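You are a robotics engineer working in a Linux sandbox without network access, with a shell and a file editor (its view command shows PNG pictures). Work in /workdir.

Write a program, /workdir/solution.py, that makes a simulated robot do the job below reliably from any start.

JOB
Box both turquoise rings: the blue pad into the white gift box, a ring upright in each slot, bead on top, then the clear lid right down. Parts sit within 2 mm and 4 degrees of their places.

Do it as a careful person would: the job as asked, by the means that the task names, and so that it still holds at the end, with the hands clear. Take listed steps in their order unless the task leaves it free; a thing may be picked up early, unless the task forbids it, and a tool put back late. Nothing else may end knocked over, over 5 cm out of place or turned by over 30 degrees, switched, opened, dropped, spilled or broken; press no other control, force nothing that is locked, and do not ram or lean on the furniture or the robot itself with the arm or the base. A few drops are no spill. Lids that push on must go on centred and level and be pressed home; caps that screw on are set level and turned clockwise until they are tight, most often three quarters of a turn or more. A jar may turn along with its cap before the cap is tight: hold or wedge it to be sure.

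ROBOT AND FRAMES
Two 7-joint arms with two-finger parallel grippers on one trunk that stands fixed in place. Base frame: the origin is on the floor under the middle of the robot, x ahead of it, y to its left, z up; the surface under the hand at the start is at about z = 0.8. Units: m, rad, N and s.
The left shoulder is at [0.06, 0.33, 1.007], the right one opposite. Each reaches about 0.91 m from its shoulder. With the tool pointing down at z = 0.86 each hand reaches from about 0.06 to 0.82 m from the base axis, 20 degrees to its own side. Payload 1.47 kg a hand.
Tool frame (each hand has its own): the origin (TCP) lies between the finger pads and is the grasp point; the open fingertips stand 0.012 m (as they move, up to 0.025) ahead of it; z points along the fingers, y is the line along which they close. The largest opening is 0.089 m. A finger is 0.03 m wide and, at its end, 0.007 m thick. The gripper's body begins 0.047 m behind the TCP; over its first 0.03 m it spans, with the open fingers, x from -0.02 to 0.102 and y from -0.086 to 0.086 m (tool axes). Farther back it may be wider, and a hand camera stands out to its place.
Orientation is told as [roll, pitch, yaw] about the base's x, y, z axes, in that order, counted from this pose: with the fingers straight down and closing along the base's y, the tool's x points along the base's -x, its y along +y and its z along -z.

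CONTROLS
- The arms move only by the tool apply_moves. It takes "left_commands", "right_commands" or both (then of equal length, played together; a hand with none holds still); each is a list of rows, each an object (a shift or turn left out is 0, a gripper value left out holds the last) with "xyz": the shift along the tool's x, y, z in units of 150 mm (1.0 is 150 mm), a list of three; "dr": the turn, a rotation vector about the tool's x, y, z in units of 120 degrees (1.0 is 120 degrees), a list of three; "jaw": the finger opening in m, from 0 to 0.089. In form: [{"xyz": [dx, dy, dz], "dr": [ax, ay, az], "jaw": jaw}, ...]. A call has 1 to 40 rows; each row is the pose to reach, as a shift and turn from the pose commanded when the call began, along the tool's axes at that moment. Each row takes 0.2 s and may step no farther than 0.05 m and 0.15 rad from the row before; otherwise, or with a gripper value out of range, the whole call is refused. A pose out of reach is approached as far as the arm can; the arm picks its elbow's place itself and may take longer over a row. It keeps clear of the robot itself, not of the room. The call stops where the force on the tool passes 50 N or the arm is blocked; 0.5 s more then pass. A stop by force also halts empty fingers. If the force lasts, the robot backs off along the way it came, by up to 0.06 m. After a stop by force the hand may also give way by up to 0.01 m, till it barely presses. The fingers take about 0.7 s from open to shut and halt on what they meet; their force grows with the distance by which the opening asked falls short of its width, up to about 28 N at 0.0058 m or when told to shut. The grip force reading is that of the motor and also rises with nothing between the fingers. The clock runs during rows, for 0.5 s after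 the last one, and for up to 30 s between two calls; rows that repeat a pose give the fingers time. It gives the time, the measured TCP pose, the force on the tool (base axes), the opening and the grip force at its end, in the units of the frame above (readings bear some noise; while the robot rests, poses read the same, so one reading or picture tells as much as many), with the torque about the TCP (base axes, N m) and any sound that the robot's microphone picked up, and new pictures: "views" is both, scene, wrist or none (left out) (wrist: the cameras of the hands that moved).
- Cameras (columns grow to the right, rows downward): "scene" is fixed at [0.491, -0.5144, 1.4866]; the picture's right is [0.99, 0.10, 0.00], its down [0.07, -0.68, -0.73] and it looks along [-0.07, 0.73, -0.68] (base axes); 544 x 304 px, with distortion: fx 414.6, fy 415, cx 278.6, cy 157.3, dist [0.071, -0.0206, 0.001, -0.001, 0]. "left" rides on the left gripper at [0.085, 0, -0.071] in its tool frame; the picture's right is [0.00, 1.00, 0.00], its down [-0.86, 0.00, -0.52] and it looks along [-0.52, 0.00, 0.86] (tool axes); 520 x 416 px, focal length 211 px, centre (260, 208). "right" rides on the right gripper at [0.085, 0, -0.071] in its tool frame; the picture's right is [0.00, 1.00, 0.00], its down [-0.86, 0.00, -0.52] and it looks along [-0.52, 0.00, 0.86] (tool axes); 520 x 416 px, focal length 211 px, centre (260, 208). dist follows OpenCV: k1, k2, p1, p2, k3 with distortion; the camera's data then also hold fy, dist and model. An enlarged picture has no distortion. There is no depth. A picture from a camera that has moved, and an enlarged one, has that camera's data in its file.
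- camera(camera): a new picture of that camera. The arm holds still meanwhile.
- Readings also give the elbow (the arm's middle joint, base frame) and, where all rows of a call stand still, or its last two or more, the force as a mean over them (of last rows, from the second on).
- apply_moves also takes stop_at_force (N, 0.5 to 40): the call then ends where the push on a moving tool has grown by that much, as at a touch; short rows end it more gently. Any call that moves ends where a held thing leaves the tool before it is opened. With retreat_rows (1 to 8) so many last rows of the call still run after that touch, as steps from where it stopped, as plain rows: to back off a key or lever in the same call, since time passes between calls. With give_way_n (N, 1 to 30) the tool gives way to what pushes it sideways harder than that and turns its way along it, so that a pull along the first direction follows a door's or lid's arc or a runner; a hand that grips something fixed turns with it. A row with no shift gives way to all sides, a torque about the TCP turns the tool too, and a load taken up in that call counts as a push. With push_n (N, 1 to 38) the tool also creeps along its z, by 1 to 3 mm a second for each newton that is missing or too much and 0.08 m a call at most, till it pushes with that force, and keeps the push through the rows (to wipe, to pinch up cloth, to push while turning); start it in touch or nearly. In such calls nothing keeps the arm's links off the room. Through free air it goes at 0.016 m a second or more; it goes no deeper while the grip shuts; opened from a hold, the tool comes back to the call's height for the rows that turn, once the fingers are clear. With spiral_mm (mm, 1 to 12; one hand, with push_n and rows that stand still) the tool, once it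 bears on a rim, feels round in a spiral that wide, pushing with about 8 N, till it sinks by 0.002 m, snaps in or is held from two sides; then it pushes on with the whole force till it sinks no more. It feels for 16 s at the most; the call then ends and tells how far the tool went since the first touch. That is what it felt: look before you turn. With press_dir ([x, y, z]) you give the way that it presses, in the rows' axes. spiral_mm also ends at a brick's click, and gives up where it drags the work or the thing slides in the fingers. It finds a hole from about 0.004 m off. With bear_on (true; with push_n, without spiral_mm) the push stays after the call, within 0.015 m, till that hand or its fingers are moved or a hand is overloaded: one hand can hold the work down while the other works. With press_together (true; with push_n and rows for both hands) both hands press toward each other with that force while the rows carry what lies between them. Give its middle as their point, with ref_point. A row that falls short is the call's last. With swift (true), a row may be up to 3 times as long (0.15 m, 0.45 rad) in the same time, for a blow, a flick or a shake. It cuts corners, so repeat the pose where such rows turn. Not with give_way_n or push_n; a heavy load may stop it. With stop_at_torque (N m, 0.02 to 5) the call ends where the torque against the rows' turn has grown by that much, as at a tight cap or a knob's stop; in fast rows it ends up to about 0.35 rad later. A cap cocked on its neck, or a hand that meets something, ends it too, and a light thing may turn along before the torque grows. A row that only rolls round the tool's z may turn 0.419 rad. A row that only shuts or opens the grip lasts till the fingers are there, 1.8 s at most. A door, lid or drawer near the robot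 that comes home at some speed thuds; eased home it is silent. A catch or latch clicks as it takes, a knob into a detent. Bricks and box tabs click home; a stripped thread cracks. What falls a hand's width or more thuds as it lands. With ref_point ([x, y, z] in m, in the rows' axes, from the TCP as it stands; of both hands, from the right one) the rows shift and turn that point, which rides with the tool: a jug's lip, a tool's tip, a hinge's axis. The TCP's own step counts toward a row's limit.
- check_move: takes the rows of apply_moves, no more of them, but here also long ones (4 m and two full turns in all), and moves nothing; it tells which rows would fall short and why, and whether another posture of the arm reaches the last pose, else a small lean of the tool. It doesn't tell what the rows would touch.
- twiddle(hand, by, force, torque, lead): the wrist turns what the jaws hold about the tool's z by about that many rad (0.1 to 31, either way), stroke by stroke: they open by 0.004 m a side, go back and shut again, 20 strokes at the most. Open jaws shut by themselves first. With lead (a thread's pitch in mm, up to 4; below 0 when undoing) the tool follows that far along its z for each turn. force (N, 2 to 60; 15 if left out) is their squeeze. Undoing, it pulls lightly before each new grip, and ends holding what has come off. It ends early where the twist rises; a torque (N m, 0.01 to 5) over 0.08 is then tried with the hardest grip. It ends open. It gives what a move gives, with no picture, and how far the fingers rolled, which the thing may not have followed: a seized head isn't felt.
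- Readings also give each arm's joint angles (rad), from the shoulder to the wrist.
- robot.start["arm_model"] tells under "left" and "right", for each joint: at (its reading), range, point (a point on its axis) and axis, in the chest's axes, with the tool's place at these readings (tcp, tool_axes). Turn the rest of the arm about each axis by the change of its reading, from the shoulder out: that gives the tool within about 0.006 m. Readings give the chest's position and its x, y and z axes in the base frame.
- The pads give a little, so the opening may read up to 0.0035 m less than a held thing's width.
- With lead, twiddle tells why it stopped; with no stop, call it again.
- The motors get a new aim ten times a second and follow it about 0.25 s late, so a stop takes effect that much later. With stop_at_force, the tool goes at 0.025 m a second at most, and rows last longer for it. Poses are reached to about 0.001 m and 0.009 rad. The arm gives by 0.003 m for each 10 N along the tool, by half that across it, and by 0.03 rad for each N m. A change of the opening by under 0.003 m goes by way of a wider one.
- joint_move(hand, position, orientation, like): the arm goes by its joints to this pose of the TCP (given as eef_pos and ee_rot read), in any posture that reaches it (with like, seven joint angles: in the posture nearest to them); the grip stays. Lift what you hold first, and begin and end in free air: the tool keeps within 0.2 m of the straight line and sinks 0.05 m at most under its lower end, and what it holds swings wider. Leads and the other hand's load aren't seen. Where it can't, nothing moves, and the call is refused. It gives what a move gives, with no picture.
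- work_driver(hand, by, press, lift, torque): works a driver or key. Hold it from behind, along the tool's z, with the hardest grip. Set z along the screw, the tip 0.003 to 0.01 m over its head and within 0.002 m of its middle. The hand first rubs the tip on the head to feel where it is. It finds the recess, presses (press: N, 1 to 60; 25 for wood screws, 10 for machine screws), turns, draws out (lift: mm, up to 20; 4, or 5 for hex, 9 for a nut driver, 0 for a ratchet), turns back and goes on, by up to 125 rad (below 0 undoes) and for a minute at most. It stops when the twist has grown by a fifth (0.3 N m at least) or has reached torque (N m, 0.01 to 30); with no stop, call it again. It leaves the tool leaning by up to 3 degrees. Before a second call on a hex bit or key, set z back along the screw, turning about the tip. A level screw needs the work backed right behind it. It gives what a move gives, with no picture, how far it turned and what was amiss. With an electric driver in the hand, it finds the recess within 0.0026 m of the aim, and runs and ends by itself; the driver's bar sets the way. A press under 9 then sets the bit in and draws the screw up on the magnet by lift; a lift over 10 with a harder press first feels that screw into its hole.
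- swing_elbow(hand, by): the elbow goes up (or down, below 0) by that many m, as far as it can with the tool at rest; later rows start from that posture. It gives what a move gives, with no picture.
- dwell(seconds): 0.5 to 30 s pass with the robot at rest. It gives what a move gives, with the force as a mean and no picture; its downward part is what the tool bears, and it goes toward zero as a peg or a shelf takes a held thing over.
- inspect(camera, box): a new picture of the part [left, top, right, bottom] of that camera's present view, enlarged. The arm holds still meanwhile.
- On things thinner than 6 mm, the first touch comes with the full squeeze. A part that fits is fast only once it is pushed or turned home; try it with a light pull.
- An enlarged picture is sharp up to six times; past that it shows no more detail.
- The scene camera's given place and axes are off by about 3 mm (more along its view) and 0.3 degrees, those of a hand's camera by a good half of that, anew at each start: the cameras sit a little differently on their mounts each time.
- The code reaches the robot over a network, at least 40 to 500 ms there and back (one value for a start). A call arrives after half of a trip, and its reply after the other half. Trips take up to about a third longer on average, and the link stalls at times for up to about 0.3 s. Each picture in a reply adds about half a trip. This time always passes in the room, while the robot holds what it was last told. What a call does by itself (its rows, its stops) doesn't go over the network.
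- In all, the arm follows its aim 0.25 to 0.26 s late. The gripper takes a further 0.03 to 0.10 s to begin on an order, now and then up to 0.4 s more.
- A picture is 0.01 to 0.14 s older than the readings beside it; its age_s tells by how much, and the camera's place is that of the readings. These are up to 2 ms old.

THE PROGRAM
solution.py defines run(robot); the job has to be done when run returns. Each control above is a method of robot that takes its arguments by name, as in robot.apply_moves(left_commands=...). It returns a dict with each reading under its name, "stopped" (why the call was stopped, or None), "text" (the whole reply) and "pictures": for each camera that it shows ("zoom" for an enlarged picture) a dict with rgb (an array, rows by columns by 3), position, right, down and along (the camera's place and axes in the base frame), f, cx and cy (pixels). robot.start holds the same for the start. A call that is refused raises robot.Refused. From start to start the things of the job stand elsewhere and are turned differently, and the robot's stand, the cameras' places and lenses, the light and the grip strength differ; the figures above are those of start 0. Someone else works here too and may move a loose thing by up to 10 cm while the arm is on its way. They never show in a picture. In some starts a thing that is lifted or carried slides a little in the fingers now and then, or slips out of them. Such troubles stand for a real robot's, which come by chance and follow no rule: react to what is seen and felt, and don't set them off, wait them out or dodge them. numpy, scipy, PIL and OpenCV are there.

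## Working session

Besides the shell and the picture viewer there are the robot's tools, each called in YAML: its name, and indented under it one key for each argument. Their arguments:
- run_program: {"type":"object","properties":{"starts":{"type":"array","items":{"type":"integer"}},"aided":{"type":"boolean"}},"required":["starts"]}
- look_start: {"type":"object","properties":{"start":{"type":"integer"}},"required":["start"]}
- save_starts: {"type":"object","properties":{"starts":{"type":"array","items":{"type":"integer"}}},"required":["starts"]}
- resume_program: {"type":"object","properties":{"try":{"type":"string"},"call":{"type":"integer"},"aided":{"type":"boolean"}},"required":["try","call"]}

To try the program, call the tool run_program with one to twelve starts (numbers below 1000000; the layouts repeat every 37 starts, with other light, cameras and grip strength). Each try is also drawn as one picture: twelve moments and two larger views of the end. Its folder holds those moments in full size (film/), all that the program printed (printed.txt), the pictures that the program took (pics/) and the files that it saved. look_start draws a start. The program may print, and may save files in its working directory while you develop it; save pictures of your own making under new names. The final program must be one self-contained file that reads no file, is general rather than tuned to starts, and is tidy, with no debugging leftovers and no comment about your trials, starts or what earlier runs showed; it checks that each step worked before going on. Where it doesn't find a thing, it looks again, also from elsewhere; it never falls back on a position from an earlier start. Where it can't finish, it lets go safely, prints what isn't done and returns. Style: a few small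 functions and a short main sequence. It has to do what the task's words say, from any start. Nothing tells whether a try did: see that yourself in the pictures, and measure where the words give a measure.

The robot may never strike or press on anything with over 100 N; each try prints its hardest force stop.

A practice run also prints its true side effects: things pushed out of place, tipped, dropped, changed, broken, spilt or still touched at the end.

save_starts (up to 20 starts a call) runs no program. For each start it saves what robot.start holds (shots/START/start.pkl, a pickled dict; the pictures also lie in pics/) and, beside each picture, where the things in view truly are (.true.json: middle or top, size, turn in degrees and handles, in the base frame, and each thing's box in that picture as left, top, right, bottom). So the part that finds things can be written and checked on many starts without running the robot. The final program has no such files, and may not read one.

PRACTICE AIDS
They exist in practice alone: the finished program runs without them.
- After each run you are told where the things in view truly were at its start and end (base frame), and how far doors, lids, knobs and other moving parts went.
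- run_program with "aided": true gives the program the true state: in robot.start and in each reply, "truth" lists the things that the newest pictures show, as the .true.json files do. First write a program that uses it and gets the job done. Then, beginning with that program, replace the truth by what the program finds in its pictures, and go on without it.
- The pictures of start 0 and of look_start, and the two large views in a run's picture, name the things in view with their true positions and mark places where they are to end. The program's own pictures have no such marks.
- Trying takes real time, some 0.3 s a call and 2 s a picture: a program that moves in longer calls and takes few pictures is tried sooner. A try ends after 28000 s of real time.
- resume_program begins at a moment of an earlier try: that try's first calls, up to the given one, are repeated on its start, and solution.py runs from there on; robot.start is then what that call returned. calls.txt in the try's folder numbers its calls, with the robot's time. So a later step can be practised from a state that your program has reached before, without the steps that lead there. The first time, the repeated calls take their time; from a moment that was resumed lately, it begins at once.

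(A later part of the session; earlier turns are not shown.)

```bash
cd /workdir && sed -n 112,142p src/b_vision.py; echo ------; cat src/c_arm.py src/d_bench.py
```

```text
    return max(fits, key=lambda fit: fit.quality, default=Fit(None, 0.0))


def edge_errors(shape, pose, view, covers, reach):
    """Per outline point: mm to the nearest edge, its weight, glare, and slopes by the pose."""
    scale, rows = view.scale(pose[:3, 3]), []
    for cue, local, directions in shape.outline(moved(inv(pose), view.eye), view):
        seen = view.shows(moved(pose, local), view.covers + covers, shape.clear)
        if not seen.any():
            continue
        local, points = local[seen], moved(pose, local[seen])
        pixels = view.project(points)
        normals = view.normals(points, directions[seen] @ pose[:3, :3].T)
        offsets, strengths = view.edges(cue, pixels, normals, max(2.0, reach * scale))
        by_shift = np.stack([((view.project(points + 0.01 * axis) - pixels) * normals).sum(1)
                             for axis in pose[:3, :3].T], 1) / (0.01 * scale)
        by_turn = np.radians(np.cross(local, by_shift))
        weights = np.clip(strengths / 3 - 0.3, 0, 1)
        glare = (sample(view.rgb, pixels[None])[0].min(1) > 248) & (weights <= 0.2)
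        rows.append(np.c_[offsets / scale, weights, glare, by_shift, by_turn])
    return np.vstack(rows or [np.zeros((0, 9))])


def refine(shape, guess, views, spread, covers=(), reaches=(1.5, 1.0, 0.7, 0.5, 0.5)):
    """The pose near a guess that lays the outline on the pictures' edges.

    spread tells how far the guess may be off along and about its own x, y and z.
    """
    pose, trust = guess, np.diag(0.3 / np.square(spread))
    for reach in np.repeat(reaches, 2):
        rows = np.vstack([edge_errors(shape, pose, view, list(covers), reach) for view in views])
------


# ---------------------------------------------------------------- the arms

DOWN = np.diag([-1.0, 1.0, -1.0, 1.0])    # the tool with its fingers straight down
WIDE = 88.0                               # finger opening that clears the camera's view
CLEAR = TABLE + 46                        # no part that stands by itself is as high as this
STRETCH = 625.0                           # the farthest that a wrist gets from its shoulder
BODY = np.vstack([corners(solid) for solid in (
    cuboid(20, 75, (-47, -80)), cuboid(40, 65, (-80, -260)),
    cuboid((-52, -20), 18, (-78, -122)), cuboid((68, 100), 16, (-62, -100)))])


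def lowest(pose, points):
    """The height of the lowest of these points, in a pose or a stack of them."""
    return (pose[..., 2, :3] @ points.T).min(-1) + pose[..., 2, 3]


def finger_corners(opening):
    return np.vstack([corners(solid) for solid in finger_solids(opening)])


# A part in the fingers: its pose in the tool frame, its width, and the pose it was taken from.
Load = namedtuple("Load", "part held width origin")


class Arm:
    """One arm with its gripper and camera; skyline() is the height from which it moves freely."""

    def __init__(self, robot, side, skyline):
        self.robot, self.side, self.sign = robot, side, 1 if side == "left" else -1
        self.skyline = skyline
        self.shoulder = 1000 * np.array(robot.start["chest position"]) + [60, 330 * self.sign, 0]
        self.rest = shift(360, 300 * self.sign, TABLE + 250) @ turn(z=20 * self.sign) @ DOWN
        self.read(robot.start)
        self.aim, self.lens = self.pose, robot.start["pictures"][side]
        camera = shift(*1000 * np.array(self.lens["position"]))
        axes = np.array([self.lens[axis] for axis in ("right", "down", "along")]).T
        camera[:3, :3] = Rotation.from_matrix(axes).as_matrix()
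        self.mount, self.calibrated = inv(self.pose) @ camera, False
        self.load = None

    def read(self, reply):
        pose = shift(*1000 * np.array(reply[self.side + "_eef_pos"]))
        pose[:3, :3] = Rotation.from_euler("xyz", reply[self.side + "_ee_rot"]).as_matrix()
        self.pose, self.opening = pose @ DOWN, 1000 * reply[self.side + "_opening"]

    def bearing(self, place):
        return np.degrees(np.arctan2(*(place - self.shoulder).T[1::-1]))

    def twist(self, pose):
        """How far the wrist is turned from the arm's direction, in a pose or a stack of them."""
        yaw = np.arctan2(-pose[..., 1, 0] - pose[..., 0, 1], pose[..., 1, 1] - pose[..., 0, 0])
        return (self.sign * (np.degrees(yaw) - self.bearing(pose[..., :3, 3])) + 40) % 360 - 40

    def stretch(self, pose):
        """The distance from the shoulder to the wrist, in a pose or a stack of them."""
        axis = pose[..., :3, 2]
        flange = pose[..., :3, 3] - 247 * axis - self.shoulder
        across = flange - (flange * axis).sum(-1, keepdims=True) * axis
        return norm(flange - 76 * unit(across), axis=-1)

    def facing(self, place, twist):
        """A pose at a place with this twist, leaning outward as far as the reach demands."""
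        ahead = shift(*place) @ turn(z=self.bearing(np.array(place)))
        poses = [ahead @ turn(y=-lean) @ turn(z=self.sign * twist) @ DOWN for lean in range(0, 36, 5)]
        return next((pose for pose in poses if self.stretch(pose) < STRETCH - 20), poses[-1])

    def path(self, start, goal, step, swing=7.5):
        """Poses along a straight line, turning the way that the wrist's range allows."""
        ends = []
        for pose in (start, goal):
            yaw = self.bearing(pose[:3, 3]) + self.sign * self.twist(pose)
            ends.append(np.r_[pose[:3, 3], yaw, turn_of(turn(z=-yaw) @ pose @ DOWN)])
        way = ends[1] - ends[0]
        count = max(norm(way[:3]) / step, (abs(way[3]) + norm(way[4:])) / swing)
        return [shift(*at[:3]) @ turn(z=at[3]) @ turn(*at[4:]) @ DOWN
                for at in np.linspace(*ends, int(count) + 2)[1:]]

    def commands(self, poses, **more):
        steps = [inv(self.aim) @ pose for pose in poses]
        return {self.side + "_commands": [
            dict(xyz=(step[:3, 3] / 150).tolist(), dr=(turn_of(step) / 120).tolist(), **more)
            for step in steps]}

    def reaches(self, poses):
        """Whether the robot expects to get through these poses in their order."""
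        rows = [row for start, goal in zip([self.aim] + poses, poses)
                for row in self.path(start, goal, 300, 60)]
        return "fall short" not in self.robot.check_move(**self.commands(rows))["text"]

    def play(self, poses, jaw=None, **options):
        """Run through poses in one call; tells if it was "stopped" or fell "short", or None."""
        more = {} if jaw is None else {"jaw": float(np.clip(jaw, 0, WIDE)) / 1000}
        reply = self.robot.apply_moves(**self.commands(poses, **more), **options)
        self.read(reply)
        end = "stopped" if reply["stopped"] else "short" if "out of reach" in reply["text"] else None
        self.aim = self.pose if end else poses[-1]
        return end

    def follow(self, poses, jaw=None):
        """Run through poses in free air; tells whether the hand came to rest at the last."""
        poses = poses + poses[-1:] * 2
        for first in range(0, len(poses), 20):
            end = self.play(poses[first:first + 20], jaw)
            if end == "stopped":
                raise Trouble(f"the {self.side} hand met something or lost its load")
            if end:
                break
        miss = inv(poses[-1]) @ self.pose
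        there = norm(miss[:3, 3]) < 2.5 and norm(turn_of(miss)) < 1.5
        share = 0.3 if there and not end else 1.0
        self.aim = poses[-1] @ shift(*share * miss[:3, 3]) @ turn(*share * turn_of(miss))
        return there

    def raise_elbow(self):
        """With the elbow on top, the joints stay far from their ends."""
        self.read(self.robot.swing_elbow(hand=self.side, by=0.3))

    def approach(self, goal, jaw=None, step=35.0):
        """Go straight to a goal, or as near to it as the arm gets."""
        for _ in range(3):
            if self.follow(self.path(self.aim, goal, step), jaw):
                return
            self.raise_elbow()

    def move(self, goal, jaw=None, step=35.0):
        self.approach(goal, jaw, step)
        if gap(self.pose, goal)[0] > 6 or gap(self.pose, goal)[1] > 4:
            raise Trouble(f"the {self.side} hand did not get where it was sent")

    def above(self, pose):
        """The pose raised until the hand and its load clear everything on the bench."""
        points = [BODY, finger_corners(20)]
        if self.load:
            points.append(moved(self.load.held, self.load.part.shape.skin))
        return shift(z=max(0, self.skyline() - lowest(pose, np.vstack(points)))) @ pose

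    def travel(self, goal, jaw=None):
        """Rise, cross the bench and stop over a goal."""
        if self.above(self.aim)[2, 3] > self.aim[2, 3] + 2:
            self.move(self.above(self.aim), step=10)
        goal = self.above(goal)
        self.raise_elbow()
        there = self.follow([self.above(pose) for pose in self.path(self.aim, goal, 30)], jaw)
        self.raise_elbow()
        if not there:
            self.approach(goal, jaw)

    def settle(self, goal, tolerance):
        """Get the measured pose onto the goal; the arm ignores small steps, so it hops."""
        for attempt in range(10):
            miss = norm((goal - self.pose)[:3, 3] * [1, 1, 0.4])
            if miss < tolerance + 0.03 * attempt and gap(goal, self.pose)[1] < 0.7:
                return
            self.follow([shift(z=2.5) @ goal, goal])

    def feel(self, goal, force=3.0, step=1.0):
        """Go toward a goal until something pushes back; tells how far above it that was."""
        poses = self.path(self.aim, goal, max(step, gap(self.aim, goal)[0] / 37))
        ended = self.play(poses + [goal], stop_at_force=force)
        return self.pose[2, 3] - goal[2, 3] if ended else 0.0

    def grip(self, jaw):
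        self.play([self.aim] * 3, jaw)

    def holds(self, width):
        return -3.8 < self.opening - width < 2

    def look(self, point=None, radius=None):
        """The camera's whole view, or an enlarged one of a ball round a point."""
        camera = self.pose @ self.mount
        if point is None:
            picture = self.robot.camera(camera=self.side)["pictures"][self.side]
            return View(picture, camera, self.pose, self.opening)
        whole, size = View(self.lens, camera, self.pose, 0), np.array(self.lens["rgb"].shape[1::-1])
        half = size * np.clip(1.1 * radius * whole.scale(point) / size[1], 1 / 12, 0.5)
        corner = np.clip(whole.project(point) - half, 0, size - 2 * half)
        box = np.r_[corner.astype(int), corner.astype(int) + (2 * half).astype(int)].tolist()
        picture = self.robot.inspect(camera=self.side, box=box)["pictures"]["zoom"]
        return View(picture, camera, self.pose, self.opening)

    def calibrate(self):
        """Find where the camera really sits, from the outline of the hand's own fingers."""
        views = []
        for jaw in (20, 75):
            self.grip(jaw)
            view = self.look(moved(self.pose, [0, 0, 8]), 21 + 0.44 * jaw)
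            view.covers = []
            views.append(view)
        pose, quality = refine(Fingers(), self.pose, views, (4, 4, 4, 0.15, 0.15, 0.15),
                               reaches=(7, 5, 3, 1.5, 0.7, 0.5))
        if quality > 0.8:
            self.mount, self.calibrated = inv(pose) @ self.pose @ self.mount, True


# ---------------------------------------------------------------- where things are

VANTAGES = [(510, 110, 25), (620, 110, 20), (560, 20, 120), (570, 100, 200)]    # x, |y|, twist
GOOD = 0.6    # the least quality of a fit that is believed


class Part:
    def __init__(self, name, shape):
        self.name, self.shape = name, shape
        self.pose = None       # None while it is lost
        self.sure = False      # measured from close by, and not disturbed since
        self.fell = None       # where a block left the fingers; it may lie anyhow until placed
        self.placed = False    # last seen in the place that the job has for it

    @property
    def middle(self):
        return moved(self.pose, self.shape.middle)

    def near(self, other, distance):
        known = self.pose is not None and other.pose is not None
        return known and norm((self.middle - other.middle)[:2]) < distance


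class Bench:
    """The two arms and what is known of the parts."""

    def __init__(self, robot):
        self.arms = [Arm(robot, side, self.skyline) for side in ("right", "left")]
        self.pad, self.holder = Part("pad", PAD), Part("ring holder", HOLDER)
        self.box, self.lid = Part("box", BOX), Part("lid", LID)
        self.rings = [Part("first ring", RING), Part("second ring", RING)]
        self.parts = [self.pad, self.holder, self.box, self.lid] + self.rings

    def others(self, part):
        return [other for other in self.parts if other is not part and other.pose is not None]

    def covers(self, part):
        """The solids that may hide a part's edges, or be taken for those of a clear one."""
        margin = np.array([[-2], [2]]) * part.shape.clear
        return [(other.pose, [solid + margin for solid in other.shape.solids])
                for other in self.others(part) if not other.shape.clear]

    def skyline(self):
        """A height above all parts on the bench; one that fell may lie on top of the others."""
        loads = [arm.load.part for arm in self.arms if arm.load]
        tops = [moved(part.pose, part.shape.skin)[:, 2].max() + 4 for part in self.others(None)
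                if part not in loads]
        unsure = any(part.fell is not None and not part.sure for part in set(self.parts) - set(loads))
        return max([CLEAR + 34 * unsure] + tops)

    def centre(self):
        return np.mean([part.middle for part in self.others(None)] + [(560, 0, TABLE)], axis=0)

    def beads(self, but=None):
        return [moved(ring.pose, RING.bead) for ring in self.others(but) if ring.shape is RING]

    def use(self, arm):
        """Make room for an arm and see that its camera is calibrated."""
        other = self.arms[arm is self.arms[0]]
        if gap(other.pose, other.rest)[0] > 10:
            other.travel(other.rest, WIDE)
        for x, y, twist in VANTAGES:
            if not arm.calibrated:
                arm.travel(arm.facing((x, arm.sign * y, TABLE + 220), twist))
                arm.calibrate()
        return arm

    def close_views(self, part, radius):
        """Views of a part from one side after another, the least hidden first."""
        point = part.middle
        arm = self.use(min(self.arms, key=lambda arm: norm(point - arm.shoulder)
                           + 0.3 * min(norm(point - arm.pose[:3, 3]), 200)))
        solids = [(other.pose, other.shape.solids) for other in self.others(part)]
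        skin = moved(part.pose, part.shape.skin)

        def drawback(pose):
            eye = (pose @ arm.mount)[:3, 3]
            unseen = np.any([hidden(moved(inv(at), skin), moved(inv(at), eye), solid)
                             for at, solid in solids] + [skin[:, 2] < 0], axis=0).mean()
            near = sum(gap(pose, done)[1] < 60 for done in used)
            return unseen + near + abs(arm.twist(pose) - arm.twist(arm.pose)) / 1000

        height = max(CLEAR, point[2] + 25) + 30
        poses, used = [arm.facing((*point[:2], height), twist) for twist in range(20, 291, 45)], []
        while len(used) < 5:
            used.append(poses.pop(int(np.argmin([drawback(pose) for pose in poses]))))
            arm.travel(used[-1], WIDE)
            yield arm.look(point, radius)

    def examine(self, part):
        """Measure a part, and the one that it may sit in, from close by."""
        host, fell = self.pad if part.shape is RING else self.box, part.fell is not None
        hosted = part is not host and part.near(host, 25)
        views, fit = [], Fit(None, 0.0)
        for view in self.close_views(part, max(part.shape.radius + 8 + 25 * fell, 38 if hosted else 28)):
            views.append(view)
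            if len(views) < 2:
                continue
            if hosted and len(views) == 2:
                self.refit(host, views)
            covers = self.covers(part)
            if part.shape is RING:
                fit = best([fit] + [fit_ring([other, view], part.middle, self.beads(part), covers)
                                    for other in views[:-1]])
            else:
                anyhow = fell or hosted and len(views) > 2 and fit.quality < GOOD
                fit = best([fit, fit_block(part.shape, part.pose, views[-2:], covers, anyhow)])
            if fit.quality > 0.75 or len(views) > 2 and not 0.35 < fit.quality < GOOD:
                break
        part.sure = fit.quality > GOOD
        part.pose = fit.pose if part.sure else None

    def refit(self, part, views):
        """Correct a block's pose by these views; tells if it was still about there."""
        fit = fit_block(part.shape, part.pose, views, self.covers(part))
        if fit.quality > GOOD:
            part.pose = fit.pose
        return fit.quality > GOOD

    def seek_block(self, part, arm, view):
        """Look for a block in a wide view and check the likely places in enlarged ones."""
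        covers, shape, fit = self.covers(part), part.shape, Fit(None, 0.0)
        guesses = search(shape, view, covers, self.centre(), SPREAD)[:6]
        if shape is LID and self.box.pose is not None:
            guesses.append(self.box.pose @ shift(z=BOX_SHOULDER))
        for guess in guesses:
            if fit.quality < 0.85:
                zoom = arm.look(moved(guess, shape.middle), shape.radius + 15)
                fit = best([fit, fit_block(shape, guess, [zoom], covers)])
        return fit.pose if fit.quality > GOOD + 0.1 else None

    def seek_fallen(self, part, view):
        """Look closely at the likely places round the one where a block fell, and at the box."""
        guesses = search(part.shape, view, self.covers(part), part.fell, SPREAD / 2)[:2]
        if self.box.pose is not None:
            guesses.append(self.box.pose @ shift(z=BOX_SHOULDER))
        for guess in guesses:
            if part.pose is None:
                part.pose = guess
                self.examine(part)

    def seek_rings(self, arm, view):
        """Look for beads in a wide view, and in enlarged parts of it if too few show there."""
        centre = self.centre()
        tiles = [np.array([x, y, TABLE]) for x in (440, 580, 720) for y in (-240, -80, 80, 240)]
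        missing, spots = [ring for ring in self.rings if ring.pose is None], []
        for tile in [None] + sorted(tiles, key=lambda tile: norm(tile - centre)):
            if len(spots) < len(missing) and (tile is None or view.shows(tile[None])[0]):
                spots += self.new_beads(view if tile is None else arm.look(tile, 85), spots)
        for spot in sorted(spots, key=lambda spot: norm(spot - centre)):
            for ring in [ring for ring in missing if ring.pose is None][:1]:
                ring.pose = shift(*spot - RING.bead)
                self.examine(ring)

    def new_beads(self, view, spots):
        """Where a view shows bead-like patches near the other parts, apart from the known ones."""
        found = [view.at_height(middle_of(hull), TABLE + 20) for hull in beads_in(view, TABLE + 20)]
        return [spot for spot in found if norm(spot - self.centre()) < SPREAD and 320 < spot[0] < 830
                and all(norm(np.cross(bead - view.eye, unit(spot - view.eye))) > 9
                        for bead in self.beads() + spots)]

    def survey(self, first=0):
        """Search for every lost part, from one vantage after another."""
        for (x, y, twist), arm in product(VANTAGES[first:] + VANTAGES[:first], self.arms):
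            if all(part.pose is not None for part in self.parts):
                return
            self.use(arm).travel(arm.facing((x, arm.sign * y, TABLE + 220), twist), WIDE)
            view = arm.look()
            for part in self.parts:
                if part.pose is None and part.shape is not RING:
                    part.pose = self.seek_block(part, arm, view)
            self.seek_rings(arm, view)
            for part in self.parts:
                if part.pose is None and part.fell is not None:
                    self.seek_fallen(part, view)

    def find(self, part):
        """Make sure of a part's pose: look closely where it was seen, else search for it."""
        for vantage in (0, 0, 1, 2):
            if part.pose is None:
                self.survey(vantage)
            if part.pose is None:
                break
            if not part.sure:
                self.examine(part)
            if part.sure:
                return
        raise Trouble(f"the {part.name} cannot be found")
```

```bash
cd /workdir && cat src/e_plan.py src/f_steps.py
```

```text
# ---------------------------------------------------------------- grasps and routes

Grasp = namedtuple("Grasp", "hold width cost")    # hold: the tool's pose in the part's frame
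Route = namedtuple("Route", "cost part arm grasp opening seat")
# A place for a part, in its host's frame: the part goes in by depth and is let go at drop above.
Seat = namedtuple("Seat", "host pose depth drop cost", defaults=(0.0, 0.0, 0.0))


def grasps_at(frame, faces, width, leans, bites, cost=0.0):
    """Grasps of a frame's origin from above; a bite is (depth, offset sideways, cost)."""
    return [Grasp(frame @ turn(z=face) @ turn(y=lean) @ DOWN
                  @ shift(x=side * aside, z=depth - fingertip(width)), width, cost + extra)
            for face, lean, (depth, aside, extra) in product(faces, leans, bites)
            for side in ((1, -1) if aside else (0,))]


def clearance(tool, opening, points):
    """The distance from the fingers to the nearest of these points; below 0 inside."""
    local = moved(inv(tool), points[norm(points - tool[:3, 3], axis=1) < 85])
    return min(np.maximum(low - local, local - high).max(1).min(initial=20)
               for low, high in finger_solids(opening))


def ring_grasps():
    """The bead by its sides, or by its ends where the band stays free; else the whole ring."""
    bead = shift(*RING.bead)
    grasps = grasps_at(bead, (0, 180), 11, range(-50, 51, 5),
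                       [(9, 0, 0), (7, 0, 6), (5, 0, 12), (3.5, 0, 15), (5, 9, 15), (3.5, 9, 18)])
    grasps += grasps_at(bead, (0, 180), 11, [*range(-90, -54, 5), *range(55, 91, 5)],
                        [(5, 0, 0), (3.5, 0, 3)], 42)
    ends = grasps_at(bead, (90, 270), 15, range(-110, 111, 5), [
        (4.5, 0, 0), (3.5, 0, 3), (4.5, 8, 1), (4, 11, 3), (3.4, 12, 5), (3, 12.5, 9)], 30)
    for skew in (-10, 0, 10):
        ends += grasps_at(bead @ turn(y=skew), (90, 270), 15, range(-40, 41, 10),
                          [(3, 0, 0), (2, 0, 15)], 42 + abs(skew))
    for skew in (-15, 15):
        grasps += grasps_at(bead @ turn(x=skew), (0, 180), 11, range(-30, 31, 5),
                            [(3, 0, 0), (2.2, 0, 6)], 47)
    band = np.vstack([RING.band(60)[0] * [1.06, 0, 1.06] + [0, y, 0] for y in (-1.5, 1.5)])
    grasps += [grasp for grasp in ends if clearance(grasp.hold, 15.4, band) > 0]
    leans = [side * lean for side in (1, -1) for lean in (81, 91, 130, 135, 140, 145, 180)]
    grasps += grasps_at(np.eye(4), (90, 270), 19.6, leans,
                        [(5, 0, 0), (3, 0, 2), (3, 5, 3), (3, 10, 4)], 12)
    for slant, skew in product((81, -81), (-15, 0, 15)):
        grasps += grasps_at(shift(z=2.8) @ turn(x=slant) @ turn(z=skew), (0, 180), 25.5, [0],
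                            [(3.4, 0, 0), (3.4, 10, 2)], 20 + abs(skew))
    return grasps


def block_grasps(shape, width, bites):
    """A block's sides from above, and from all round to turn it over."""
    top, middle = shift(z=shape.height), shift(*shape.middle)
    return (grasps_at(top, SQUARE, width, range(-48, 49, 4), bites)
            + grasps_at(middle, SQUARE, width, range(-180, 180, 5), [(-1, 0, 20), (-7, 0, 25)]))


SQUARE = (0, 90, 180, 270)
GRASPS = {
    PAD: block_grasps(PAD, 45, [(13, 0, 0), (10.5, 0, 8), (8, 0, 14), (5.5, 0, 18),
                                (5.5, 12, 25), (3.5, 12, 35)]),
    LID: block_grasps(LID, 58, [(15, 0, 0), (8, 0, 14)]),
    RING: ring_grasps(),
}
HOLDS = {shape: np.array([grasp.hold for grasp in grasps]) for shape, grasps in GRASPS.items()}


def strain(arm, pose, shape):
    """How awkward each grasp of a part in this pose is for an arm; endless where out of range."""
    tools = pose @ HOLDS[shape]
    twist, lean = arm.twist(tools), np.degrees(np.arccos(np.clip(-tools[:, 2, 2], -1, 1)))
    stretch = np.maximum(arm.stretch(tools), arm.stretch(shift(z=45) @ tools))
    cost = 0.2 * lean + 0.3 * np.maximum(0, stretch - STRETCH + 30) + 0.015 * abs(twist - 100)
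    fine = (stretch < STRETCH) & (5 < twist) & (twist < 290) & (lowest(tools, BODY) > CLEAR - 10)
    return np.where(fine, cost, np.inf)


def room(tool, width, points, spares):
    """The cost of the tightness round a grasp, and the finger opening that suits it."""
    shut, options = clearance(tool, width, points), [(np.inf, None)]
    if lowest(tool, finger_corners(width)) > TABLE + 0.1 and shut > 0.3:
        for spare in spares:
            free = clearance(tool, width + spare, points)
            least = min(shut, free if spare > 4 else free + 2)    # barely open, it may brush a part
            if least > 0.3:
                cost = 3 * max(0, 3 - free) + 2 * max(0, 8 - spare) + 30 * max(0, 0.8 - least)
                options.append((cost, width + spare))
    return min(options)


def obstacles(bench, part):
    return np.vstack([moved(other.pose, other.shape.skin) for other in bench.others(part)])


def place_of(seat):
    """Where a part is let go, in the base frame."""
    return shift(z=seat.drop) @ (levelled(seat.host.pose) if seat.host else np.eye(4)) @ seat.pose


def routes(bench, part, start, seats, spares=(12, 8, 5)):
    """The ways to take a part from a pose to one of these seats, cheapest first."""
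    points, grasps, queue = obstacles(bench, part), GRASPS[part.shape], []
    pick = cache(lambda k: room(start @ grasps[k].hold, grasps[k].width, points, spares))
    for a, arm in enumerate(bench.arms):
        first = strain(arm, start, part.shape)
        for s, seat in enumerate(seats):
            costs = first + strain(arm, place_of(seat), part.shape) + seat.cost
            queue += [(costs[k] + grasps[k].cost, False, a, s, k) for k in np.flatnonzero(costs < np.inf)]
    heapify(queue)
    while queue:
        cost, whole, a, s, k = heappop(queue)    # whole: the cost includes the fingers' room
        tight, opening = pick(k)
        if whole:
            yield Route(cost, part, bench.arms[a], grasps[k], opening, seats[s])
        elif opening:
            tight += room(place_of(seats[s]) @ grasps[k].hold, grasps[k].width, points, (8, 3.5))[0]
            if tight < np.inf:
                heappush(queue, (cost + tight, True, a, s, k))


def rolled_in(ring, seat):
    """Whether a ring is in a seat's slot already, but has rolled over in it."""
    step = inv(place_of(seat)) @ ring.pose
    return norm(step[:2, 3]) < 3 and step[2, 3] < 2 and step[1, 1] > 0.95 and tilt(step) > 20


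def slots(bench, ring, host, offset):
    """The seats in the slots of the pad or the holder that no other ring takes."""
    other = bench.rings[ring is bench.rings[0]]
    height = host.shape.height - SLOT_DEPTH + 9.9
    seats = [Seat(host, shift(y=y, z=height) @ turn(z=yaw), SLOT_DEPTH, drop, 3 * drop)
             for y, yaw, drop in product((offset, -offset), (0, 180), (0, 2.5, 5.5))]
    return [seat._replace(cost=seat.cost - 30 * rolled_in(ring, seat)) for seat in seats
            if other.pose is None or norm(other.middle - place_of(seat)[:3, 3]) > 14]


def holder_slots(bench, part):
    """The seats in the holder that a ring can be moved to."""
    if part.shape is not RING or bench.holder.pose is None:
        return []
    return [seat._replace(cost=seat.cost + 20) for seat in slots(bench, part, bench.holder, HOLDER_SLOT)
            if norm(part.middle - place_of(seat)[:3, 3]) > 14 or rolled_in(part, seat)]


def seats_of(bench, part):
    """The places that the job has for a part; the pad is best turned so that rings go in easily."""
    box = bench.box
    if part.shape is RING:
        return slots(bench, part, bench.pad, PAD_SLOT)
    if part is bench.lid:
        return [Seat(box, shift(z=BOX_SHOULDER) @ turn(z=yaw), BOX_RIM - BOX_SHOULDER)
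                for yaw in SQUARE]
    seats, extras = [], [grasp.cost for grasp in GRASPS[RING]]
    for yaw in SQUARE:
        ring = box.pose @ shift(z=22) @ turn(z=yaw)
        later = min(100, *((strain(arm, ring, RING) + extras).min() for arm in bench.arms))
        seats += [Seat(box, shift(z=BOX_FLOOR) @ turn(z=yaw), BOX_RIM - BOX_FLOOR, drop,
                       2 * later + drop / 2) for drop in (7, 11)]
    return seats


def free_spot(bench, part):
    """A place on bare table amid the parts."""
    points = obstacles(bench, None)
    x, y, _ = np.median([other.middle for other in bench.others(part)], axis=0)
    spots = np.array(list(product(np.arange(-60, 91, 15) + min(x, 580), np.arange(-120, 121, 15) + y)))
    rooms = np.array([norm(points[:, :2] - spot, axis=1).min() for spot in spots])
    fares = np.minimum(rooms, part.shape.radius + 35) - 0.1 * norm(spots - (540, 0), axis=1)
    return shift(*spots[fares.argmax()], TABLE)


def onward(bench, part, pose, goals):
    """The cost of the best way on from a pose to one of these seats."""
    return next((route.cost for route in routes(bench, part, pose, goals)), 200)


def ring_rests(bench, ring, goals):
    """Seats for a ring on bare table, best those with an easy way on to a goal."""
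    spot, seats, lying = free_spot(bench, ring), [], tilt(ring.pose) > 55
    rests = [shift(z=3.5) @ turn(x=slant) for slant in (81, -81)] if lying else [shift(z=9.8)]
    for yaw, rest in product(range(0, 360, 30), rests):
        pose = spot @ turn(z=yaw) @ rest
        seats.append(Seat(None, pose, cost=onward(bench, ring, pose, goals)))
        if lying:    # from the edge of its bead a ring lies down by itself
            edge = shift(z=5.2) @ pose @ turn(x=24 * np.sign(pose[2, 1]))
            seats.append(Seat(None, edge, drop=2, cost=seats[-1].cost + 20))
    pose = shift(*-ring.pose[:3, 3]) @ ring.pose    # a last resort: put down as it is
    pose = shift(z=-lowest(pose, RING.skin)) @ pose
    return seats + [Seat(None, spot @ turn(z=yaw) @ pose, drop=1, cost=300) for yaw in SQUARE]


def block_rests(bench, block, goals):
    """Seats for a block on bare table: upright, or other rests as steps to that. Let go at a
    slant it settles by itself."""
    spot, seats = free_spot(bench, block), []
    for slants in (0, 24, 36), (90, 100), (180,):
        goals = list(goals) + seats[::3]
        for yaw in range(0, 360, 30):
            poses = [turn(z=yaw) @ turn(x=slant) @ turn(z=face) @ shift(*-block.shape.middle)
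                     for face, slant in product(SQUARE, slants)]
            poses = [spot @ shift(z=-lowest(pose, block.shape.corners)) @ pose for pose in poses]
            later = onward(bench, block, poses[0], goals) + slants[0]
            seats += [Seat(None, pose, cost=later + abs(tilt(pose) - slants[0])) for pose in poses]
    return seats


def ways(bench, part, seats):
    """Routes to these seats; then to places where the part can be taken anew; then routes that
    take a boxed ring out of its way; last of all tight ones."""
    holder = holder_slots(bench, part)
    yield from routes(bench, part, part.pose, seats)
    yield from routes(bench, part, part.pose, holder)
    table = (ring_rests if part.shape is RING else block_rests)(bench, part, seats + holder)
    yield from routes(bench, part, part.pose, table)
    for ring in bench.rings:
        if part.shape is RING and ring.placed and ring.near(part, 45):
            yield from routes(bench, ring, ring.pose, holder_slots(bench, ring), (12, 8, 5, 3.5))
    yield from routes(bench, part, part.pose, seats + holder + table, (3.5,))


def choose(bench, part, seats):
    """The first route that the arm can follow."""
    refused = []
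    for route in ways(bench, part, seats):
        ends = [pose @ route.grasp.hold for pose in (route.part.pose, place_of(route.seat))]
        if any(arm is route.arm and (np.array(list(map(gap, ends, poses))) < (30, 4)).all()
               for arm, poses in refused):
            continue
        if bench.use(route.arm).reaches([shift(z=z) @ end for end in ends for z in (45, 0, 45)]):
            return route
        refused.append((route.arm, ends))
    raise Trouble(f"no way to take hold of the {part.name}")


# ---------------------------------------------------------------- taking and placing

# Where to aim, in the part's x and y, on one try after another when it meets the rim.
RING_TRIES = [(0, y) for y in (0, 0, 1, -1, 2, -2)]
BLOCK_TRIES = [(0, 0)] * 3 + list(product((0.6, -0.6), repeat=2))


def check_place(bench, arm, part):
    """A last look from above the grasp: someone may have moved the part."""
    view, before = arm.look(part.middle, part.shape.radius + 8), part.pose
    if part.shape is RING:
        fit = refine(RING, part.pose, [view], (0.6, 0.6, 0.6, 0.3, 0.3, 0.3), bench.covers(part))
    else:
        fit = fit_block(part.shape, part.pose, [view], bench.covers(part))
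    distance, angle = gap(before, fit.pose)
    if fit.quality < GOOD or distance > 5 or angle > 6:
        raise Trouble(f"the {part.name} is not where it was")
    part.pose = fit.pose


def centred(part, tool):
    """A part's pose in the tool frame after the fingers have shut; a standing ring tips."""
    held = inv(tool) @ part.pose
    if part.shape is RING and tilt(part.pose) < 20:
        bead, foot = moved(held, [RING.bead, (0, 0, -9.8)])
        swing = np.degrees(np.cross(bead - foot, (0, -bead[1], 0))) / norm(bead - foot) ** 2
        return shift(*foot) @ turn(*swing) @ shift(*-foot) @ held
    return shift(y=-moved(held, part.shape.middle)[1]) @ held


def take(bench, route):
    part, arm, grasp = route.part, route.arm, route.grasp
    arm.travel(part.pose @ grasp.hold, WIDE)
    check_place(bench, arm, part)
    goal, part.sure, part.placed = part.pose @ grasp.hold, False, False
    arm.move(arm.above(goal), route.opening)
    if arm.feel(shift(z=4) @ goal, step=2.5) > 2 or arm.feel(goal, 2.5) > 2:
        raise Trouble(f"the fingers did not get round the {part.name}")
    arm.settle(goal, 0.4 if part.shape is RING else 0.8)
    arm.grip(grasp.width - 6)
    if not arm.holds(grasp.width):
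        raise Trouble(f"the fingers did not close on the {part.name}")
    arm.load = Load(part, centred(part, arm.pose), grasp.width, part.pose)


def oddness(slide):
    """How unlikely a movement of the load between the fingers is, as a loss of quality."""
    return abs(slide[:3, 3]) @ (0.02, 0.05, 0.005) + abs(turn_of(slide)) @ (0.005, 0.015, 0.005)


def check_load(arm):
    """Measure how the part sits in the fingers now: it may have slid down or swung."""
    part, held, width, _ = arm.load
    part.pose = arm.pose @ held
    view = arm.look(part.middle, part.shape.radius + 8)
    fit = refine(part.shape, part.pose, [view], (0.5,) * 6)
    if fit.quality < 0.8:
        spread = (1, 1, 1, *4 - 3 * abs(held[1, :3]))    # a swing is hard to see: expect little
        pinch = shift(*moved(held, RING.bead if part.shape is RING else part.shape.middle))
        slides = [*product(range(0, 13, 2), (-7, 0, 7), [0], (-7, 0, 7)),
                  *product((0, 3, 6), [0], range(-24, 25, 6), [0]),
                  *product((0, 3), (-15, 0, 15), [0], (-15, 0, 15))]
        starts = [shift(z=-drop) @ arm.pose @ pinch @ turn(*swing) @ inv(pinch) @ held
                  for drop, *swing in slides]
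        fits = [fit] + [refine(part.shape, start, [view], spread) for start in starts]
        fit = max(fits, key=lambda fit: fit.quality - oddness(inv(arm.pose) @ fit.pose @ inv(held)))
    if fit.quality < 0.4 or not arm.holds(width):
        raise Trouble(f"the {part.name} has slipped")
    part.pose, arm.load = fit.pose, arm.load._replace(held=inv(arm.pose) @ fit.pose)


def check_host(bench, arm, host):
    """Measure the part that takes the load; follow it, with what is in it, if it was moved."""
    before = host.pose
    if not bench.refit(host, [arm.look(host.middle, host.shape.radius + 8)]):
        riders = [(part, inv(before) @ part.pose) for part in bench.others(arm.load.part)
                  if part.near(host, 28)]
        for part, _ in riders:
            part.pose, part.sure = None, False
        found = bench.seek_block(host, arm, arm.look())
        if found is None:
            raise Trouble(f"the {host.name} is not where it was")
        for part, offset in riders:
            part.pose = host.shape.turned_like(found, before) @ offset
    return gap(before, host.pose)[0] < 4 and gap(before, host.pose)[1] < 5


def insert(arm, seat, aside=(0, 0)):
    """Lower the load into its seat, or a little aside of it; tells whether it went in."""
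    goal, way_in = place_of(seat) @ shift(*aside) @ inv(arm.load.held), seat.depth - seat.drop
    rim = shift(z=way_in + 2) @ goal
    arm.move(arm.above(goal))
    if arm.feel(rim, step=2.5) > 2:
        return False
    arm.settle(rim, 0.35)
    return arm.feel(shift(z=-2) @ goal, step=0.5) - 2 < max(2, 0.4 * way_in)


def roll_upright(arm, seat):
    """Turn a ring about its own middle, so that the band stays in the slot."""
    start = arm.pose @ arm.load.held
    step = inv(start) @ shift(z=1) @ place_of(seat)
    poses = [start @ shift(*share * step[:3, 3]) @ turn(*share * turn_of(step)) @ inv(arm.load.held)
             for share in np.linspace(0.05, 1, 20)]
    if not arm.play(poses + poses[-1:], stop_at_force=8):
        arm.settle(poses[-1], 0.4)


def release(bench, arm):
    (part, held, width, _), arm.load = arm.load, None
    part.pose = arm.pose @ held
    for ring in bench.rings:
        ring.sure = ring.sure and not ring.near(part, 60)
    arm.grip(room(arm.pose, width, obstacles(bench, part), (8, 3.5))[1] or width + 3.5)
    arm.move(arm.above(arm.aim), step=6)


def transfer(bench, part, seats):
    """Take a part to one of these seats, or a step toward that."""
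    route = choose(bench, part, seats)
    part, arm, seat = route.part, route.arm, route.seat
    take(bench, route)
    if part.shape is RING and seat.host and rolled_in(part, seat):
        roll_upright(arm, seat)
        return release(bench, arm)
    for aside in RING_TRIES if part.shape is RING else BLOCK_TRIES:
        arm.travel(place_of(seat) @ inv(arm.load.held))
        check_load(arm)
        if (seat.host is None or check_host(bench, arm, seat.host)) and insert(arm, seat, aside):
            if seat.host is bench.box and part is bench.lid:
                arm.feel(shift(z=-5) @ arm.aim, 8)
            return release(bench, arm)
    raise Trouble(f"the {part.name} would not go into its place")


def recover(bench):
    """Put back what is still held, free the hands, and trust no pose any more."""
    for arm in bench.arms:
        if arm.load and arm.holds(arm.load.width):
            seat = Seat(None, arm.load.origin, SLOT_DEPTH)
            try:
                arm.travel(seat.pose @ inv(arm.load.held))
                insert(arm, seat)
            finally:
                release(bench, arm)
        elif arm.load:
            part, arm.load = arm.load.part, None
            part.pose = None
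            part.fell = None if part.shape is RING else np.r_[arm.pose[:2, 3], TABLE]
        if arm.above(arm.aim)[2, 3] > arm.aim[2, 3] + 2:
            arm.grip(arm.opening + 4)
            arm.move(arm.above(arm.aim), step=6)
    for part in bench.parts:
        part.sure = False
    bench.rings.reverse()    # one may be in the way of the other


# ---------------------------------------------------------------- the job

def seated(bench, part):
    """Whether a part was last seen in one of its seats; a ring is judged mainly by its bead."""
    point, offsets, angles = np.zeros(3), (6, 6, 2), 3.5
    if part.shape is RING:
        point, offsets, angles = RING.bead, 1.5, (15, 10, 3.8)
    for seat in seats_of(bench, part):
        step = inv(levelled(seat.host.pose) @ seat.pose) @ part.pose
        if all(abs(moved(step, point) - point) < offsets) and all(abs(turn_of(step)) < angles):
            return True
    return False


def check(bench, part):
    """Whether a part is in its place; it gets a close look unless that is beyond doubt."""
    if not (part.sure and part.placed):
        bench.find(part)
        if not part.near(bench.box, 25):
            bench.find(bench.box)
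        part.placed = seated(bench, part)
        part.fell = None if part.placed else part.fell
    return part.placed


def advance(bench):
    """Do the next step of the job; tells whether all is done instead."""
    lid = bench.lid
    if any(part.pose is None for part in bench.parts if part is not bench.holder):
        bench.survey()
    if lid.fell is not None:
        bench.find(lid)
    contents = [bench.pad] + sorted(bench.rings, key=lambda ring: not ring.near(bench.box, 55))
    if lid.near(bench.box, 50):
        if check(bench, lid) and all(part.placed for part in contents):
            return True
        if lid.near(bench.box, 50):
            transfer(bench, lid, [])
            return False
    for part in contents + [lid]:
        if not check(bench, part):
            transfer(bench, part, seats_of(bench, part))
            return False
    return True


def finish(bench):
    """Leave the hands empty and clear of the bench."""
    recover(bench)
    for arm in bench.arms:
        arm.travel(arm.rest, WIDE)


def run(robot):
    bench, troubles, troubled = Bench(robot), Counter(), False
    for _ in range(36):
        try:
            if troubled:
                recover(bench)
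            troubled = False
            if advance(bench):
                break
        except (Trouble, robot.Refused) as trouble:
            print("Trouble:", trouble)
            troubles[str(trouble)] += 1
            troubled = True
            if troubles[str(trouble)] > 7:
                break
    try:
        finish(bench)
    except (Trouble, robot.Refused) as trouble:
        print("The hands may not be clear:", trouble)
    undone = [part.name for part in (bench.pad, *bench.rings, bench.lid) if not part.placed]
    print("Not in place: " + ", ".join(undone) if undone else "Both rings are boxed.")
```

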